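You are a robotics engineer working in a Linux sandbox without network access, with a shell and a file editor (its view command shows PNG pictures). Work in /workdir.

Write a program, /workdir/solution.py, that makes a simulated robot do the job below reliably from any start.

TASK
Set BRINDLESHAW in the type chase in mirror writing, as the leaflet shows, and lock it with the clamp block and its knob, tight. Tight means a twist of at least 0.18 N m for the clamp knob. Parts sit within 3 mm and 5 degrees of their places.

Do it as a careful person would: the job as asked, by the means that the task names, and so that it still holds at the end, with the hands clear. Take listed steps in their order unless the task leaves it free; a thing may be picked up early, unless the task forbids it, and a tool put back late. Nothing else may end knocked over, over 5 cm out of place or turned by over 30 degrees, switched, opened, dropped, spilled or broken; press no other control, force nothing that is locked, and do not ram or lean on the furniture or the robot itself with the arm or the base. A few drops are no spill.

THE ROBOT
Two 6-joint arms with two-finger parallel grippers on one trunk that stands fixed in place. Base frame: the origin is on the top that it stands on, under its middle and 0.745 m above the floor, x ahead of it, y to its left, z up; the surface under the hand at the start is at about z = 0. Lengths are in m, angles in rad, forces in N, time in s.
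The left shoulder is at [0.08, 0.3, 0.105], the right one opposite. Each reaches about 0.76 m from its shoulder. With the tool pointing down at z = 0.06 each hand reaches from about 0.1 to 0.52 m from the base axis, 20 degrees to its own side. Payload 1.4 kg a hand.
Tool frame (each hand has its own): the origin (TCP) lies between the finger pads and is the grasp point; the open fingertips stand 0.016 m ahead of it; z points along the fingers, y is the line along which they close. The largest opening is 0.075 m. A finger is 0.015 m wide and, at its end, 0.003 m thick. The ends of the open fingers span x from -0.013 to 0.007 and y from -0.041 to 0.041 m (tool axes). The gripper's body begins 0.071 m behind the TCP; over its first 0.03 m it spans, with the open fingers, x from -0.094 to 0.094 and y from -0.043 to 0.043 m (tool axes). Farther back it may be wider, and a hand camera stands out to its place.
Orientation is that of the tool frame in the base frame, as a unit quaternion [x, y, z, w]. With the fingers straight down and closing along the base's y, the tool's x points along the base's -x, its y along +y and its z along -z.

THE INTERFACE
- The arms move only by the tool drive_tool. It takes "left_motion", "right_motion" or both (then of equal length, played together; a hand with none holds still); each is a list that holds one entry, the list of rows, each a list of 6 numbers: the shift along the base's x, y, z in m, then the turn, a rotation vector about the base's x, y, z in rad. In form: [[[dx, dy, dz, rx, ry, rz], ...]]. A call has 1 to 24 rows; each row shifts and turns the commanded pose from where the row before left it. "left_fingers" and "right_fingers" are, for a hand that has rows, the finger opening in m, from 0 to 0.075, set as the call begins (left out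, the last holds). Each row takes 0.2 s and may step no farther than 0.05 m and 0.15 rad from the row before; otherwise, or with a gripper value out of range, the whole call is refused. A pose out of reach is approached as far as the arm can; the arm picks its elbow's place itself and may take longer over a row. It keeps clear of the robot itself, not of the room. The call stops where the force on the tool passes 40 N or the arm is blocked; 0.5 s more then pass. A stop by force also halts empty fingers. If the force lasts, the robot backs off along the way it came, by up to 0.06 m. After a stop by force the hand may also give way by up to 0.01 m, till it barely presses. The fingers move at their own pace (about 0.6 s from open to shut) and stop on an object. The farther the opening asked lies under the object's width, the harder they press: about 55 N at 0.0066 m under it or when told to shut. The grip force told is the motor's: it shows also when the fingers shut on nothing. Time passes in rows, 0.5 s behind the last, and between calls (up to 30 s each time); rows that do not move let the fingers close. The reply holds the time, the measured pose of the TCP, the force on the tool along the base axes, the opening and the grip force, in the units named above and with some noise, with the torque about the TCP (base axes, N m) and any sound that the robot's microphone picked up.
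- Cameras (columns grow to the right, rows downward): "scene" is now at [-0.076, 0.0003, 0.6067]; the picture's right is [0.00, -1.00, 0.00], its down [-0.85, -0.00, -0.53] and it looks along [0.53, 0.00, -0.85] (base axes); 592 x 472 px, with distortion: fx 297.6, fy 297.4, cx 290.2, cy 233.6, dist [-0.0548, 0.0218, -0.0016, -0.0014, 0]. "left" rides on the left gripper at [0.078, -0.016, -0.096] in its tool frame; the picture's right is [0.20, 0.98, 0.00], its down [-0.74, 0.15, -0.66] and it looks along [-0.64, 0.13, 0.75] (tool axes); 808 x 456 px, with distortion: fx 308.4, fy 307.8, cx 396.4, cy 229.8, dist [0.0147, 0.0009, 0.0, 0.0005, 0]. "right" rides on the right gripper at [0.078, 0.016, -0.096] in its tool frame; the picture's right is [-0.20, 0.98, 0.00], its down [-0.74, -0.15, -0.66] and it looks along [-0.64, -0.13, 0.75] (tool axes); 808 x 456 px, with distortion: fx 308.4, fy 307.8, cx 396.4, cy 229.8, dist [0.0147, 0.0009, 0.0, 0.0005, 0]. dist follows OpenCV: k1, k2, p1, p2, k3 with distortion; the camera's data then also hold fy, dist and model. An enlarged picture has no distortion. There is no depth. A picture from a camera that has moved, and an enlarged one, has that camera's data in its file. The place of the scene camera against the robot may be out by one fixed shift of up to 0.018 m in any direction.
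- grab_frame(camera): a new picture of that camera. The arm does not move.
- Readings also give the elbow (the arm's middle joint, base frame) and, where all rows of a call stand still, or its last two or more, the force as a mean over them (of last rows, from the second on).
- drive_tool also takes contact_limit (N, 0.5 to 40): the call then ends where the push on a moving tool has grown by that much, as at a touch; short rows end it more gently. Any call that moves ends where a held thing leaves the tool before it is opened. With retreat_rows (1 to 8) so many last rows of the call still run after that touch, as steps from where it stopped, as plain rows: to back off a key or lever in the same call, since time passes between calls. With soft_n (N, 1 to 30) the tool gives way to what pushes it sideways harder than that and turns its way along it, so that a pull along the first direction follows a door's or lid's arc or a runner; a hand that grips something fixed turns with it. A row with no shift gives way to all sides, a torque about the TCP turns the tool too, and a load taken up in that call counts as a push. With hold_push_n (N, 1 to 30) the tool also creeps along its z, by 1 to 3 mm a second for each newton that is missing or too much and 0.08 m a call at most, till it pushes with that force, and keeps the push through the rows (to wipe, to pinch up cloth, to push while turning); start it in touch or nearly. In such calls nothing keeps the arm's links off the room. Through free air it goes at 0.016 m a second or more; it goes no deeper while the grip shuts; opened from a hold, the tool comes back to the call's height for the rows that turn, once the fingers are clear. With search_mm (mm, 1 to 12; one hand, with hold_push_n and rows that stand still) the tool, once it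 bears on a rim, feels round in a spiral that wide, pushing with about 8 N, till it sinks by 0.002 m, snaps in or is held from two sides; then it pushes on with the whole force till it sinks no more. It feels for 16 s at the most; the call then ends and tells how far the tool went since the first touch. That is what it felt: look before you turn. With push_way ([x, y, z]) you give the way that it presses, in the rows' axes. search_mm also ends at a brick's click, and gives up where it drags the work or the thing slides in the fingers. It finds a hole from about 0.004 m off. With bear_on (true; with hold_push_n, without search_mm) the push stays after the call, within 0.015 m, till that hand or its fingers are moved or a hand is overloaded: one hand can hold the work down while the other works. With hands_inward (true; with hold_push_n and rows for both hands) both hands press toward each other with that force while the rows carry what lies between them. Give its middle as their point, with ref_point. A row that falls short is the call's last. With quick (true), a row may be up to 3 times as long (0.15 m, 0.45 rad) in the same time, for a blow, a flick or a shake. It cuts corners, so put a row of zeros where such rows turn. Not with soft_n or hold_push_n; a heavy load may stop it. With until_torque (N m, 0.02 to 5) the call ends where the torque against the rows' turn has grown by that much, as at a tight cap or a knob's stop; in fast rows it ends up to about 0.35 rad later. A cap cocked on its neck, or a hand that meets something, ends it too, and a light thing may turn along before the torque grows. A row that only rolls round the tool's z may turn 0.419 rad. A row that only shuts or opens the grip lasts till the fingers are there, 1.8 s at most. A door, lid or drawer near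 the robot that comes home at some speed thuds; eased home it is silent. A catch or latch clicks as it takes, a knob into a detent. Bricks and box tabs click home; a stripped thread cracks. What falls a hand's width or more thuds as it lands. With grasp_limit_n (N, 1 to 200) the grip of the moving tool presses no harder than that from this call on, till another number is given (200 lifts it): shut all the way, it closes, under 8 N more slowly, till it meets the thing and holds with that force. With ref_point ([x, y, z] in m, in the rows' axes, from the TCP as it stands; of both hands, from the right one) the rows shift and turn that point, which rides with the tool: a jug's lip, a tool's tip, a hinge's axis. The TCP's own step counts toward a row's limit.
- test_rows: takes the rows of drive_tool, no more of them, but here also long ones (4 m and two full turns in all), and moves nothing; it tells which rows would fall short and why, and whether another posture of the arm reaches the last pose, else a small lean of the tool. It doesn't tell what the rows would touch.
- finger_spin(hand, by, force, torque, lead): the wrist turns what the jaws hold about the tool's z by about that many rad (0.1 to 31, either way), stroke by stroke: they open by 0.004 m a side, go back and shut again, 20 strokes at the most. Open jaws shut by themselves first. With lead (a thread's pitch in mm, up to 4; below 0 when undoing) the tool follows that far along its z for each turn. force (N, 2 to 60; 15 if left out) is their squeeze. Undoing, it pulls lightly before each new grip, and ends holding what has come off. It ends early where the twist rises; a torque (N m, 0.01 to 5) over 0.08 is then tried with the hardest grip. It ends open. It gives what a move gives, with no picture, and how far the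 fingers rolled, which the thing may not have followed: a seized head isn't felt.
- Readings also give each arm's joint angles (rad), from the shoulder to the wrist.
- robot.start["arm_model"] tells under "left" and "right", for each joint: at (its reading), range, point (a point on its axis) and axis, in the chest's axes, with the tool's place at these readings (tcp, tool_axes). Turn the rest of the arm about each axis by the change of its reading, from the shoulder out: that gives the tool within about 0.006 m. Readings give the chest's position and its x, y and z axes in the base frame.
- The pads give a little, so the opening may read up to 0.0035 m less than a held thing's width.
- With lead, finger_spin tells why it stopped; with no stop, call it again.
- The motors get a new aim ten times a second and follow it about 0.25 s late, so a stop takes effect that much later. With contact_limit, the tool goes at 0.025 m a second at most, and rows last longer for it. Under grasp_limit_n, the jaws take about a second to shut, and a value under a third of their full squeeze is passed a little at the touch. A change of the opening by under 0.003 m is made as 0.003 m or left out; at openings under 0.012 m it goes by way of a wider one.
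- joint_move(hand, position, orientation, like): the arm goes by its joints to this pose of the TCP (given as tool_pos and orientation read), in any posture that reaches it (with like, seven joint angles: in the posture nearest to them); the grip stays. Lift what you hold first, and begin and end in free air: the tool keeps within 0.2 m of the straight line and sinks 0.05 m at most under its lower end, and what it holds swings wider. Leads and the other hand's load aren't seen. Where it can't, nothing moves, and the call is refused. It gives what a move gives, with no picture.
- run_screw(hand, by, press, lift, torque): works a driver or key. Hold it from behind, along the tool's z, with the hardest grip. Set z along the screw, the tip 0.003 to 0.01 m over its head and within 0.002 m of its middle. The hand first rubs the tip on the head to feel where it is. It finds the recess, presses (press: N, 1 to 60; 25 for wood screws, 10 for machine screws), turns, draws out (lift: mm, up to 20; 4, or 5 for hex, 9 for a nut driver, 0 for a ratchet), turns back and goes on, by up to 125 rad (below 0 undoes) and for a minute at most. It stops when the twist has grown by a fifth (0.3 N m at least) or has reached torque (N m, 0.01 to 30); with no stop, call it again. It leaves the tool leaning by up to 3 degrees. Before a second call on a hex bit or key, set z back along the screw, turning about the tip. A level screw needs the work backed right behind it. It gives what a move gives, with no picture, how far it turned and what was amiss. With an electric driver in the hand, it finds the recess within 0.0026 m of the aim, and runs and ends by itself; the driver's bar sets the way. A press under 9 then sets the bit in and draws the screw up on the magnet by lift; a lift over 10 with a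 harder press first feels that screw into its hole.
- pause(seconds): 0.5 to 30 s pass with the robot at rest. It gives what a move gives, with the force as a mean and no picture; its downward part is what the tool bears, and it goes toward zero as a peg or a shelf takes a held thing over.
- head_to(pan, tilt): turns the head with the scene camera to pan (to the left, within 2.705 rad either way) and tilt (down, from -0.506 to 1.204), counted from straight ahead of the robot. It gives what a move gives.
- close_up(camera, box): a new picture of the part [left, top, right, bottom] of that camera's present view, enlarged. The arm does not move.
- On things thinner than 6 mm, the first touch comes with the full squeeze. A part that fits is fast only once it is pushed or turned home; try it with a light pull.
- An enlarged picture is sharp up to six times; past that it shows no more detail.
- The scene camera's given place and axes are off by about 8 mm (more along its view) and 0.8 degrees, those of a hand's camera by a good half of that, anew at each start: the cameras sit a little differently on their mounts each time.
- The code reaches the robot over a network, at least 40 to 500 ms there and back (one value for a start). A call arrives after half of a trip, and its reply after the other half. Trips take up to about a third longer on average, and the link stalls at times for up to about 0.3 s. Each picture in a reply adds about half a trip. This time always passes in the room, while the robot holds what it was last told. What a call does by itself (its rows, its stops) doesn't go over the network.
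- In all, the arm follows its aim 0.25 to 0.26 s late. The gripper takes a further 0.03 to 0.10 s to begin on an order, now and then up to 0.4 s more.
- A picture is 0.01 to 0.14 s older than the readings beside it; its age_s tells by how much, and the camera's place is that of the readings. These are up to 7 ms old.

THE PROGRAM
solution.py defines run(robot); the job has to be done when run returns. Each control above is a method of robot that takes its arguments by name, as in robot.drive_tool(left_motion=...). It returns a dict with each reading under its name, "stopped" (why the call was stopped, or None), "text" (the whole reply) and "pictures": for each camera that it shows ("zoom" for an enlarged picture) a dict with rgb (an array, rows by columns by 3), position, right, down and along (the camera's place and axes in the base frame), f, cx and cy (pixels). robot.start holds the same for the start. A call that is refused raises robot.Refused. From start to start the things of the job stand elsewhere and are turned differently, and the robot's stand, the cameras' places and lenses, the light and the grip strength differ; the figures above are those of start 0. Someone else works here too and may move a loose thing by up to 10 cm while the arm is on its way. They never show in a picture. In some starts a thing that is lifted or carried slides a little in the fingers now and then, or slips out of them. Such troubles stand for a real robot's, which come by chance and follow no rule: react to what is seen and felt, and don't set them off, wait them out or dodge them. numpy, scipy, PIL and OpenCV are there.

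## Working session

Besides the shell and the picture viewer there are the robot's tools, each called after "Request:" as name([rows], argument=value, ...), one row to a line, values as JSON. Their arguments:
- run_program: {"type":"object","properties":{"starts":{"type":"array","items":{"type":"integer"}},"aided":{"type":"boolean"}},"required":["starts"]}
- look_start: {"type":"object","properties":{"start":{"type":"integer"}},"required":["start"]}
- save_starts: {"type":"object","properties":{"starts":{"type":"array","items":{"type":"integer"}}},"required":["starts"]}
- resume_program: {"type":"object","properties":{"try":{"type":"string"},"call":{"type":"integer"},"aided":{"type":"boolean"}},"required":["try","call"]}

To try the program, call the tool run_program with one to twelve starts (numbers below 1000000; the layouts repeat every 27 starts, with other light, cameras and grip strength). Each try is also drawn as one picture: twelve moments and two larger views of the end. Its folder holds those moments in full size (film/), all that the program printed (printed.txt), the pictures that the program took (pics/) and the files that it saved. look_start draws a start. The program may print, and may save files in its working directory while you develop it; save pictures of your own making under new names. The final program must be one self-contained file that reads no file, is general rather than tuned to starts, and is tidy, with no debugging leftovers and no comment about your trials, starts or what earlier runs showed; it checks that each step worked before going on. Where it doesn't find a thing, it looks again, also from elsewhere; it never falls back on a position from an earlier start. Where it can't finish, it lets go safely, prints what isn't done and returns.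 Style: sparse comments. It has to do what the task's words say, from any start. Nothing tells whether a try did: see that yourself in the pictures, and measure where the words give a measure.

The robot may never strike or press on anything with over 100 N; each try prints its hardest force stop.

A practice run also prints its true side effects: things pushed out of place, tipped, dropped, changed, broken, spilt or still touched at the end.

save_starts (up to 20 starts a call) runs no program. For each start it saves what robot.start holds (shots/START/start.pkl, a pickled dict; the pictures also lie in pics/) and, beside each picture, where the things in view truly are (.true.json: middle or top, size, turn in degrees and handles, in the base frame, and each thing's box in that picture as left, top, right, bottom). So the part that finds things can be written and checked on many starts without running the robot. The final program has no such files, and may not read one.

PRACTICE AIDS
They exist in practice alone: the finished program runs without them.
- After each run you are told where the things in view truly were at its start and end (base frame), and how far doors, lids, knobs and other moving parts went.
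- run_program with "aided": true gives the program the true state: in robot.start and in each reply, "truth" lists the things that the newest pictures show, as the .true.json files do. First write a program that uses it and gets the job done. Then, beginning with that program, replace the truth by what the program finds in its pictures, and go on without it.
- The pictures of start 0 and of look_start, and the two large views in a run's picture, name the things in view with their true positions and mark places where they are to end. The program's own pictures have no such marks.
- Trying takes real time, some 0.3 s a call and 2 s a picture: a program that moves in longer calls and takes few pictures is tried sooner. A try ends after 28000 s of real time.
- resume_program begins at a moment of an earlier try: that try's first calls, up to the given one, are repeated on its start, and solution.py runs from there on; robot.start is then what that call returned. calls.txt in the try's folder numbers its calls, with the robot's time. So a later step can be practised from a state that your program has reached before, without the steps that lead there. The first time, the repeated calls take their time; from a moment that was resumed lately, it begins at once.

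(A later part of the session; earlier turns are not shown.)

```bash
cd /workdir && ls && cat build.sh && wc -l src/*.py && ls /tmp/v2.py && ls runs | tail -20
```

```text
an1.pkl
an1.py
an10.py
an11.py
an12.py
an13.py
an14.py
an15.py
an16.py
an17.py
an18.py
an19.py
an2.py
an20.py
an21.py
an22.py
an23.py
an24.py
an25.py
an26.py
an27.py
an28.py
an29.py
an3.py
an30.py
an31.py
an32.py
an33.py
an34.py
an35.py
an36.py
an37.py
an4.py
an5.py
an6.py
an7.py
an8.py
an9.py
build.sh
calib0.py
calib1.py
calib2.py
calib3.py
calib4.py
calib5.py
calib6.py
calib7.py
calib8.py
cap
cap.py
cards.pkl
dev.py
devutil.py
ed.py
feas.py
lay.py
layouts.pkl
mont.py
offline.py
pics
plot.py
replay.py
runs
shots
sol_v2.py
solution.py
src
src_old
src_v1
src_v2
src_v3
start0
t1.py
v
#!/bin/sh
cd /workdir/src && cat kin.py view.py track.py models.py solids.py find.py world.py sight.py "$@" devlog.py > ../solution.py && cd .. && python3 -c "import ast;ast.parse(open('solution.py').read())"
   108 src/devlog.py
    21 src/e1.py
    61 src/e2.py
    29 src/e3.py
    32 src/e4.py
   182 src/e5.py
    34 src/e6.py
    48 src/e7.py
    34 src/e8.py
    52 src/e9.py
    60 src/exparm.py
   135 src/find.py
   496 src/job.py
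    74 src/kin.py
   243 src/models.py
     2 src/parts.py
   219 src/plan.py
   206 src/sight.py
    69 src/solids.py
   140 src/track.py
    56 src/view.py
   291 src/world.py
  2592 total
/tmp/v2.py
014_start3
015_start17
015_start3
016_start0
016_start1
016_start11
016_start12
016_start2
016_start3
016_start4
016_start5
016_start6
016_start7
016_start8
016_start9
017_start1
017_start5
017_start7
018_start1
018_start6
```

```bash
cd /workdir && cat src/job.py
```

```text
WORD = "BRINDLESHAW"
PARTS = (*WORD, "block", "knob")
TIGHT = 0.4
KNOB_RUN = 2 * math.pi * (STUD_TOP - FLOOR - BLOCK[2]) / PITCH
# Heading from the shoulder, roll of the hand and distance from the shoulder.
LOOKOUTS = ((0.9, 0, 0.2), (0.1, 0, 0.2), (-0.7, 0, 0.2), (0.9, -1.5, 0.32), (0.9, 1.5, 0.2), (1.7, 1.5, 0.32),
            (0.9, 0, 0.32), (-0.7, 1.5, 0.2), (-1.4, 0, 0.2), (1.7, 0, 0.2))


def place_of(name):
    """Where a part belongs, in the frame of the chase. The word starts at the end that is away from the stud."""
    if name == "block":
        return pose((STUD_X - HOLE_X, 0, FLOOR))
    if name == "knob":
        return pose((STUD_X, 0, FLOOR + BLOCK[2]))
    k = WORD.index(name)
    play = (0.8 + 0.13 * k) * MM
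    return pose((CHANNEL_END - play - sum(WIDTH[c] for c in WORD[:k]) - WIDTH[name] / 2, 0, FLOOR))


def unturned(g):
    return pose(r=(0, 0, -yaw_of(g))) @ g


def turning(at, g, first, last):
    """Tool poses that turn a knob about its axis from one heading to another."""
    return [pose(at, (0, 0, yaw)) @ g for yaw in np.linspace(first, last, int(abs(first - last) / 0.11) + 2)]


class Job(Planner):
    def __init__(self, robot):
        super().__init__(robot)
        self.tried, self.turned = Counter(), 0.0

    def go(self, arm, q, fingers=None):
        arm.reset_aim()
        steps = self.route(arm, q)
        arm.move(steps[:-1] + [q + arm.lead(q - arm.q)] * 2, fingers=fingers)

    def travel(self, arm, t, fingers=None):
        self.park(self.other(arm))
        self.go(arm, arm.joints(t), fingers)

    def park(self, arm):
        q = self.rest(arm)
        if np.abs(q - arm.q).max() > 0.1:
            self.go(arm, q)

    def tour(self, arm, lookouts):
        """Takes an arm to each of the lookouts that it can get to."""
        for heading, roll, radius in lookouts:
            t = perch(arm.name, heading, radius) @ pose(r=(0, 0, roll * SIDE[arm.name]))
            if self.can_reach(arm, t, 0.025):
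                try:
                    self.travel(arm, t, None if arm.holds else 0.075)
                except Trouble:
                    continue
                yield arm

    def viewpoints(self):
        """Moves the head and the arms from one place to look from to the next."""
        for arm in sorted(self.arms, key=lambda arm: -np.abs(arm.q - self.rest(arm)).max()):
            if not arm.holds:
                arm.grip(0.075)
                yield arm
        for pans, lookouts in (((0, 0.8, -0.8), ()), ((-0.8, 0, 0.8, 1.7, -1.7), LOOKOUTS[:3]), ((-0.8, 0, 0.8), LOOKOUTS[3:])):
            for pan in pans:
                self.head.turn(pan)
                yield self.head
            for arm in self.arms:
                for _ in self.tour(arm, lookouts):
                    yield arm
                    self.head.turn(SIDE[arm.name] * 0.8)
                    yield self.head
                self.park(arm)

    def missing(self, names):
        return set(names) - set(self.world.things()) - set(self.row) - {arm.holds for arm in self.arms}

    def search(self, *names):
        cameras = self.viewpoints()
        while self.missing(names):
            camera = next(cameras, None)
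            if not camera:
                raise NotFound("not found: " + ", ".join(sorted(self.missing(names))))
            self.scan(camera, self.missing(EVERYTHING))

    def survey(self):
        for arm in self.arms:
            arm.calibrate()
        for pan in (0, 0.8, -0.8, -1.7, -2.6, 1.7, 2.6):
            if abs(pan) < 1 or "card" not in self.world:
                self.head.turn(pan)
                self.scan(self.head, self.missing(EVERYTHING) | {"card"})
        for arm in self.arms:
            for _ in self.tour(arm, LOOKOUTS[:3]):
                if not arm.calibrated:
                    arm.calibrate()
                self.scan(arm, EVERYTHING - {"card"})
            self.park(arm)
        for pan in (-0.8, 0, 0.8):
            self.head.turn(pan)
            self.scan(self.head, self.missing(EVERYTHING) | {"card", "chase"})
            self.map_clutter(self.look(self.head))
        self.search("chase", *PARTS)

    def map_clutter(self, view):
        g = Ground(view, 0.008, 0.015)
        warm = g.tint((1, 0, -1))
        for i, j in np.argwhere(g.seen & (warm > g.usual(warm) + 0.09)):
            xy = g.low + g.step * np.array([j, i])
            if any(apart(pose((*xy, 0)), t) < 0.12 for t in self.world.things().values()):
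                self.clutter.append(xy)

    def spot_again(self, arm, name):
        """Looks at a thing from close by, and forgets where it was if it is not in view."""
        w = self.world
        at = apply(w[name], (0, 0, 0.015))
        if name == "chase":
            seen = self.follow(name, [self.look(arm, apply(arm.tool, (0, 0, 0.03)), 0.05), self.look(arm)])
        elif name in WIDTH:
            seen = name in self.read_letters(self.look(arm, at, 0.045), at, 0.04, set(WIDTH))
        else:
            seen = self.follow(name, [self.look(arm, at, 0.045)])
        if not seen and name not in self.scan(arm, {name}):
            w.forget(name)
            raise Trouble(f"{name} is not where it was")

    def goal(self, name):
        return self.world["chase"] @ place_of(name)

    def ways_to_set(self, name):
        """(cost, arm, grip) for all that can put a part in its place, the cheapest first."""
        if name != "knob":
            return self.ways_to_hold(name, self.goal(name), True)
        arcs = [(arm, lean, self.arc(arm, self.goal(name)[:3, 3], grasp(name, 0, lean, True)))
                for arm in self.arms for lean in KNOB_LEANS]
        return cheapest((arc[0] + abs(lean) + 0.1 * (k % 3 > 0), arm, grasp(name, k * math.pi / 6, lean, True))
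                        for arm, lean, arc in arcs if arc for k in range(12))

    def ranked(self, name, ways):
        return cheapest((cost + self.crowding(arm, name, g) + 0.3 * self.tried[name, arm, g.tobytes()], arm, g)
                        for cost, arm, g in ways)

    def choose(self, name):
        """The arm and the grip with which to take a part up: one that can set it, or else one to pass it on."""
        here = self.world[name]
        ways = self.ranked(name, [(cost + effort, arm, g) for cost, arm, g in self.ways_to_set(name)
                                  if (effort := self.effort(arm, here, g, self.surroundings(arm), 0.04)) is not None])
        if ways and ways[0][0] < 2.5:
            note("direct", name, ways[0][1].name, round(ways[0][0], 2), rotvec(ways[0][2]))
            return ways[0][1:]
        firsts = self.ranked(name, self.ways_to_hold(name, here, False))
        for cost, arm, g in firsts[:6]:
            relay = self.relay_for(name, arm, g)
            if relay and not (ways and ways[0][0] < cost + relay[0] + 1):
                note("relay", name, arm.name, round(cost, 2), rotvec(g), round(relay[0], 2), relay[1][:2, 3] * 1e3)
                return arm, g
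        if ways or firsts:
            return (ways or firsts)[0][1:]
        raise Trouble(f"no arm can take {name}")

    def relay_for(self, name, arm, g):
        onward = self.ways_to_set(name)[:4]
        return self.relay(name, arm, g, onward, self.goal(name)[:2, 3]) if onward else None

    def reach(self, arm, name, g):
        """Brings the open fingers around a part, looking at it on the way."""
        w = self.world
        planned = w[name]

        def wanted():
            return w[name] @ pose(r=(0, 0, yaw_of(planned) - yaw_of(w[name]))) @ g if name == "knob" else w[name] @ g
        self.travel(arm, carried(planned) @ g, fingers=width_in(name, g) + 0.024)
        self.spot_again(arm, name)
        if apart(planned, w[name]) > 0.03 or self.effort(arm, wanted() @ inv(g), g, self.surroundings(arm), 0.04) is None:
            raise Trouble(f"{name} lies elsewhere")
        above = lift(size_of(name)[2] + 0.005 - finger_reach(g, 0)[0])
        for _ in range(3):
            arm.settle(above @ wanted(), tries=2)
            if not self.follow(name, [self.look(arm, apply(w[name], (0, 0, 0.015)), 0.03)]):
                raise Trouble(f"{name} is not under the hand")
            if apart(wanted(), arm.tool) < 0.9 * MM:
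                break
        arm.line(wanted())
        note("at grasp", difference(wanted(), arm.tool, np.zeros(3)) * U)

    def pick(self, name):
        w = self.world
        arm, g = self.choose(name)
        self.tried[name, arm, g.tobytes()] += 1
        self.reach(arm, name, g)
        width = width_in(name, g)
        arm.grip(max(width - 0.008, 0), 5)
        note("gripped", arm.opening, arm.squeeze)
        if abs(arm.opening - width) > 0.004 or arm.squeeze < 15:
            raise Trouble(f"{name} is not between the fingers")
        t = w[name]
        w.forget(name)
        arm.holds, arm.in_hand = name, inv(arm.tool) @ t
        arm.in_hand[1, 3] -= apply(arm.in_hand, (0, 0, 0.015))[1]
        arm.line(carried(t) @ inv(t) @ arm.tool, 0.012)
        self.check_held(arm)

    def look_at_held(self, arm):
        return self.look(arm, apply(arm.tool @ arm.in_hand, (0, 0, 0.012)), 0.03 + 0.02 * (arm.holds == "block"))

    def check_held(self, arm, view=None):
        if arm.squeeze < 10 or not self.sight_held(arm, view or self.look_at_held(arm)):
            raise Trouble(f"{arm.holds} is not seen in the hand")

    def release(self, arm, level):
        """Lets go of a part that stands on a level, and lifts the hand off it."""
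        arm.relax()
        name, t = arm.holds, arm.tool @ arm.in_hand
        arm.grip(arm.opening + 0.01)
        arm.holds, self.facing[name] = None, yaw_of(t)
        self.world.put(name, pose((*t[:2, 3], level), (0, 0, yaw_of(t))), standing(0.002, 0.03))
        arm.line(lift(0.004) @ carried(t) @ inv(t) @ arm.tool, 0.01)

    def set_down(self, arm):
        """Puts the held part on a free place, from where it can be taken another way."""
        name, g = arm.holds, inv(arm.in_hand)
        for _ in range(4):
            relay = "chase" in self.world and self.relay_for(name, arm, g) or self.relay(name, arm, g, [(0, arm, g)], arm.tool[:2, 3])
            if not relay:
                raise Trouble(f"no place to put {name} down")
            t = relay[1]
            self.travel(arm, carried(t) @ g)
            view = self.look(arm, t[:3, 3], 0.06)
            if max(self.wood_around(view, t, radius) for radius in (0.012, 0.025, 0.035)) < 0.15:
                break
            self.clutter.append(t[:2, 3])
        self.sight_held(arm, self.look_at_held(arm))
        arm.line(lift(0.01) @ t @ inv(arm.in_hand), 0.01)
        arm.line(lift(-0.002) @ t @ inv(arm.in_hand), 0.004)
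        self.release(arm, 0)
        self.spot_again(arm, name)

    def held_in_chase(self, arm, down=False):
        """Looks at the chase and at the held part, and tells where the part is in the chase's frame."""
        views = [self.look(arm, apply(arm.tool, (0, 0, 0.02)), 0.045), self.look(arm)]
        if down:
            self.sight_held(arm, views[0], (1,))
        else:
            self.check_held(arm, views[0])
        if not self.follow("chase", views):
            raise Trouble("the chase is not under the hand")
        note("IN CHASE", (self.felt_in_chase(arm) - place_of(arm.holds)[:3, 3]) * 1e3, arm.force)
        return self.felt_in_chase(arm)

    def tool_for(self, arm, t):
        return self.world["chase"] @ t @ inv(arm.in_hand)

    def felt_in_chase(self, arm):
        return (inv(self.world["chase"]) @ arm.tool @ arm.in_hand)[:3, 3]

    def hover(self, arm, t, tolerance):
        """Holds the part still at t in the chase's frame, within the tolerances along x and y."""
        for k in range(8):
            arm.settle(self.tool_for(arm, t), min(tolerance), 3)
            if (np.abs(self.held_in_chase(arm) - t[:3, 3])[:2] < np.add(tolerance, 0.1 * MM * k)).all():
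                return
        raise Trouble(f"{arm.holds} does not come to rest over its place")

    def approach(self, arm, t):
        self.travel(arm, self.tool_for(arm, carried(t)))
        self.spot_again(arm, "chase")
        self.check_held(arm)
        if not self.can_set(arm) or apart(self.tool_for(arm, t), arm.tool) > 0.03:
            raise Trouble(f"{arm.holds} cannot be set from here")

    def set_letter(self, arm):
        name = arm.holds
        free = min([place_of(name)[0, 3] - 2 * MM] + [t[0, 3] - (WIDTH[c] + WIDTH[name]) / 2 for c, t in self.row.items()])
        back = pose((free - 4 * MM, 0, FLOOR))
        self.approach(arm, back)
        for _ in range(4):
            self.hover(arm, lift(0.015) @ back, (2 * MM, 0.9 * MM))
            arm.line(self.tool_for(arm, lift(MM) @ back))
            if self.felt_in_chase(arm)[2] < FLOOR + 0.0045:
                break
            arm.line(lift(0.012) @ arm.tool)
        else:
            raise Trouble(f"{name} does not go into the chase")
        self.slide(arm)
        self.leave_in_chase(arm)

    def slide(self, arm):
        """Moves the held letter along the chase's floor to its place."""
        place = place_of(arm.holds)
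        tolerance = (0.6 if arm.holds == WORD[-1] else 1.0) * MM
        ahead, looked = MM, False
        for _ in range(9):
            short = place[0, 3] - self.felt_in_chase(arm)[0]
            note("slide", round(short * 1e3, 1), round(ahead * 1e3, 1), self.felt_in_chase(arm)[1:] * 1e3 - (0, 12.4), arm.force)
            if abs(short) > tolerance:
                if short * ahead < 0:
                    ahead = math.copysign(MM, short)
                arm.line(self.tool_for(arm, pose((ahead, 0, MM)) @ place), 0.003)
                ahead, looked = ahead + math.copysign(0.8 * MM, short), False
            elif looked:
                break
            else:
                arm.relax()
                self.held_in_chase(arm, down=True)
                looked = True

    def leave_in_chase(self, arm):
        """Lets go of a part, and measures from above where it has come to sit."""
        w, name = self.world, arm.holds
        self.release(arm, FLOOR)
        up = lift(0.04) @ arm.tool
        arm.line(up if self.can_reach(arm, up, 0.012) else arm.tool, 0.02, fingers=0.075)
        views = [self.look(arm, apply(w[name], (0, 0, 0.02)), 0.045), self.look(arm)]
        if not (self.follow("chase", views) and self.follow(name, views[:1])):
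            w.forget(name)
            raise Trouble(f"{name} is not seen in the chase")

    def set_block(self, arm):
        place = place_of("block")
        self.approach(arm, place)
        for _ in range(5):
            self.hover(arm, lift(STUD_TOP - FLOOR + 0.003) @ place, (0.5 * MM, 0.5 * MM))
            arm.line(self.tool_for(arm, lift(STUD_TOP - FLOOR - 0.008) @ place), 0.003)
            if self.felt_in_chase(arm)[2] < STUD_TOP - 0.004:
                break
            arm.line(lift(0.008) @ arm.tool)
        else:
            raise Trouble("the block does not go over the stud")
        arm.line(self.tool_for(arm, lift(-MM) @ place), 0.004)
        note("block down", self.felt_in_chase(arm) * 1e3)
        if self.felt_in_chase(arm)[2] > FLOOR + 0.0045:
            raise Trouble("the block does not go down into the chase")
        self.leave_in_chase(arm)

    def knob_arc(self, arm, g):
        return self.arc(arm, self.goal("knob")[:3, 3], unturned(g))

    def set_knob(self, arm):
        """Starts the knob on the stud's thread."""
        _, first, last = self.knob_arc(arm, inv(arm.in_hand))

        def on_stud(height):
            return pose((STUD_X, 0, STUD_TOP + height), (0, 0, first - yaw_of(inv(arm.in_hand)) - yaw_of(self.world["chase"])))
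        self.approach(arm, on_stud(0))
        self.hover(arm, on_stud(0.003), (0.5 * MM, 0.5 * MM))
        arm.drive(arm.straight(self.tool_for(arm, on_stud(-0.004)), 0.003))
        at = (lift(-0.002) @ arm.tool @ arm.in_hand)[:3, 3]
        arm.drive(arm.along(turning(at, unturned(inv(arm.in_hand)), first, last)), until_torque=0.35)
        self.turned = first - last
        self.release(arm, STUD_TOP - PITCH)
        self.world.loosen("knob", [0, 0, 1.5 * MM, 0, 0, 0])

    def tighten(self):
        """Runs the knob down the stud stroke by stroke with a light grip, and then turns it tight with a hard one."""
        w, ways = self.world, self.ways_to_set("knob")
        if not ways:
            raise Trouble("no arm can turn the knob")
        arm, g = ways[0][1], unturned(ways[0][2])
        _, first, last = self.knob_arc(arm, g)
        self.reach(arm, "knob", pose(r=(0, 0, first - yaw_of(w["knob"]))) @ g)

        def sweep(a, b):
            return arm.along(turning(w["knob"][:3, 3], g, a, b))

        def open_and_turn_back(look):
            turn = (first - last) / 2 - math.remainder(yaw_of(arm.tool) - (first + last) / 2, 2 * math.pi)
            self.turned += turn
            w["knob"][2, 3] -= PITCH * turn / (2 * math.pi)
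            arm.grip(2 * KNOB_R + 0.014, 2)
            arm.move(sweep(first - turn, first))
            if look:
                w.loosen("knob", [MM, MM, MM / 2, 0, 0, 0.1])
                if not self.follow("knob", [self.look(arm, apply(w["knob"], (0, 0, 0.015)), 0.04)]):
                    raise Trouble("the knob is not on the stud")
            wanted = pose(w["knob"][:3, 3], (0, 0, first)) @ g
            note("knob", w["knob"][:3, 3] * 1e3, "miss", difference(wanted, arm.tool, np.zeros(3)) * U)
            if np.linalg.norm((wanted - arm.tool)[:3, 3]) > 2.5 * MM:
                arm.line(wanted)

        def turns_tight():
            arm.grip(0, 6, grasp_limit_n=200)
            twists = [0.0]
            for yaw in np.arange(first, max(last, first - 0.8), -0.035):
                arm.move(sweep(yaw, yaw - 0.035)[-1:] * 2)
                twists.append(arm.twist)
                note("final", round(yaw - first, 3), arm.force, arm.twist, (arm.aim - arm.q) * 1e3, state())
                twist = np.mean(twists[-3:])
                if twist > TIGHT or len(twists) > 5 and twist < 0.13:
                    break
            return twist > TIGHT

        for stroke in takewhile(lambda _: self.turned < 2 * KNOB_RUN, range(100)):
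            arm.grip(0, 6, grasp_limit_n=12)
            stopped = arm.drive(sweep(first, last), until_torque=0.35)
            note("stroke", stroke, bool(stopped), round(self.turned, 1), arm.force, arm.twist, state())
            firm = stopped or self.turned > KNOB_RUN - 2 * math.pi
            open_and_turn_back(firm or stroke % 4 == 0)
            if firm:
                if turns_tight():
                    arm.relax()
                    arm.grip(2 * KNOB_R + 0.014)
                    arm.drive(arm.straight(lift(0.04) @ arm.tool, 0.01))
                    return
                open_and_turn_back(False)
        raise Trouble("the knob does not get tight")

    def can_set(self, arm):
        name, g = arm.holds, inv(arm.in_hand)
        if name == "knob":
            return abs(g[2, 1]) < 0.1 and self.knob_arc(arm, g) is not None
        low, _, front = finger_reach(g, SHOULDER)
        note("grip low, front", round(low * 1e3, 1), round((size_of(name)[0] / 2 - front) * 1e3, 1))
        return (abs(g[1, 1]) > 0.9 and 9.5 * MM < low < 17 * MM and front < size_of(name)[0] / 2 + 0.3 * MM
                and self.effort(arm, self.goal(name), g, self.surroundings(arm), 0.03) is not None)

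    def in_place(self, name, slack):
        """Whether a part sits at its place; the last letter has to leave room for the block."""
        miss = difference(self.goal(name), self.world[name], np.zeros(3))
        if np.linalg.norm(miss[:3]) < 0.015:
            note("SET", name, miss * U)
        if name == "knob":
            return np.linalg.norm(miss[:2]) < 5 * MM and miss[2] > -4 * MM
        along = (0.7 if name == WORD[-1] else 2.3) * MM + slack
        return (np.abs(miss[[0, 1, 2, 5]]) < (along, 2.5 * MM, 4 * MM, 0.08)).all()

    def recover(self):
        """Opens the hands that hold nothing, and lifts both clear of the work."""
        for arm in self.arms:
            if arm.holds and arm.squeeze < 10:
                self.facing[arm.holds], arm.holds = yaw_of(arm.tool @ arm.in_hand), None
            if not arm.holds:
                arm.grip(min(max(arm.opening + 0.01, 0.035), 0.075), grasp_limit_n=200)
            clear = 0.1 if "block" in self.row else 0.085
            if arm.tool[2, 3] < clear - 0.007:
                arm.drive(arm.straight(lift(clear - arm.tool[2, 3]) @ arm.tool, 0.01))

    def bring(self, name):
        """Takes one step after the other till a part is in its place. Tells what kept it from that, if anything."""
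        w, patience, fails, trouble = self.world, 10, 0, "it does not stay in its place"
        for step in takewhile(lambda _: patience > 0, range(30)):
            try:
                self.search("chase", name)
                arm = next((arm for arm in self.arms if arm.holds), None)
                if arm and fails < 2 and self.can_set(arm):
                    {"block": self.set_block, "knob": self.set_knob}.get(name, self.set_letter)(arm)
                elif arm:
                    self.set_down(arm)
                elif not self.in_place(name, 0.1 * MM * min(step, 7)):
                    fails = 0
                    self.pick(name)
                else:
                    if name == "knob":
                        self.tighten()
                    self.row[name] = pose(((inv(w["chase"]) @ w[name])[0, 3], 0, place_of(name)[2, 3]))
                    w.forget(name)
                    return None
            except Trouble as error:
                note("TROUBLE", str(error))
                trouble, fails, patience = str(error), fails + 1, patience - (4 if isinstance(error, NotFound) else 1)
                self.recover()
        return trouble

    def withdraw(self):
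        """Puts down what is still held and takes the hands clear."""
        for arm in self.arms:
            with suppress(Trouble):
                if arm.holds:
                    self.set_down(arm)
            if arm.holds:
                arm.drive(arm.straight(lift(-(arm.tool @ arm.in_hand)[2, 3]) @ arm.tool), contact_limit=10)
                arm.holds = None
            self.recover()
        for arm in self.arms:
            with suppress(Trouble):
                self.park(arm)


def run(robot):
    job = Job(robot)
    try:
        job.survey()
    except Trouble:
        job.recover()
    for k, name in enumerate(PARTS):
        trouble = job.bring(name)
        if trouble:
            print(f"Not done: {', '.join(PARTS[k:])} ({trouble}).")
            break
    else:
        print(f"{WORD} is set and the knob is tight.")
    job.withdraw()
    devend(job)
```

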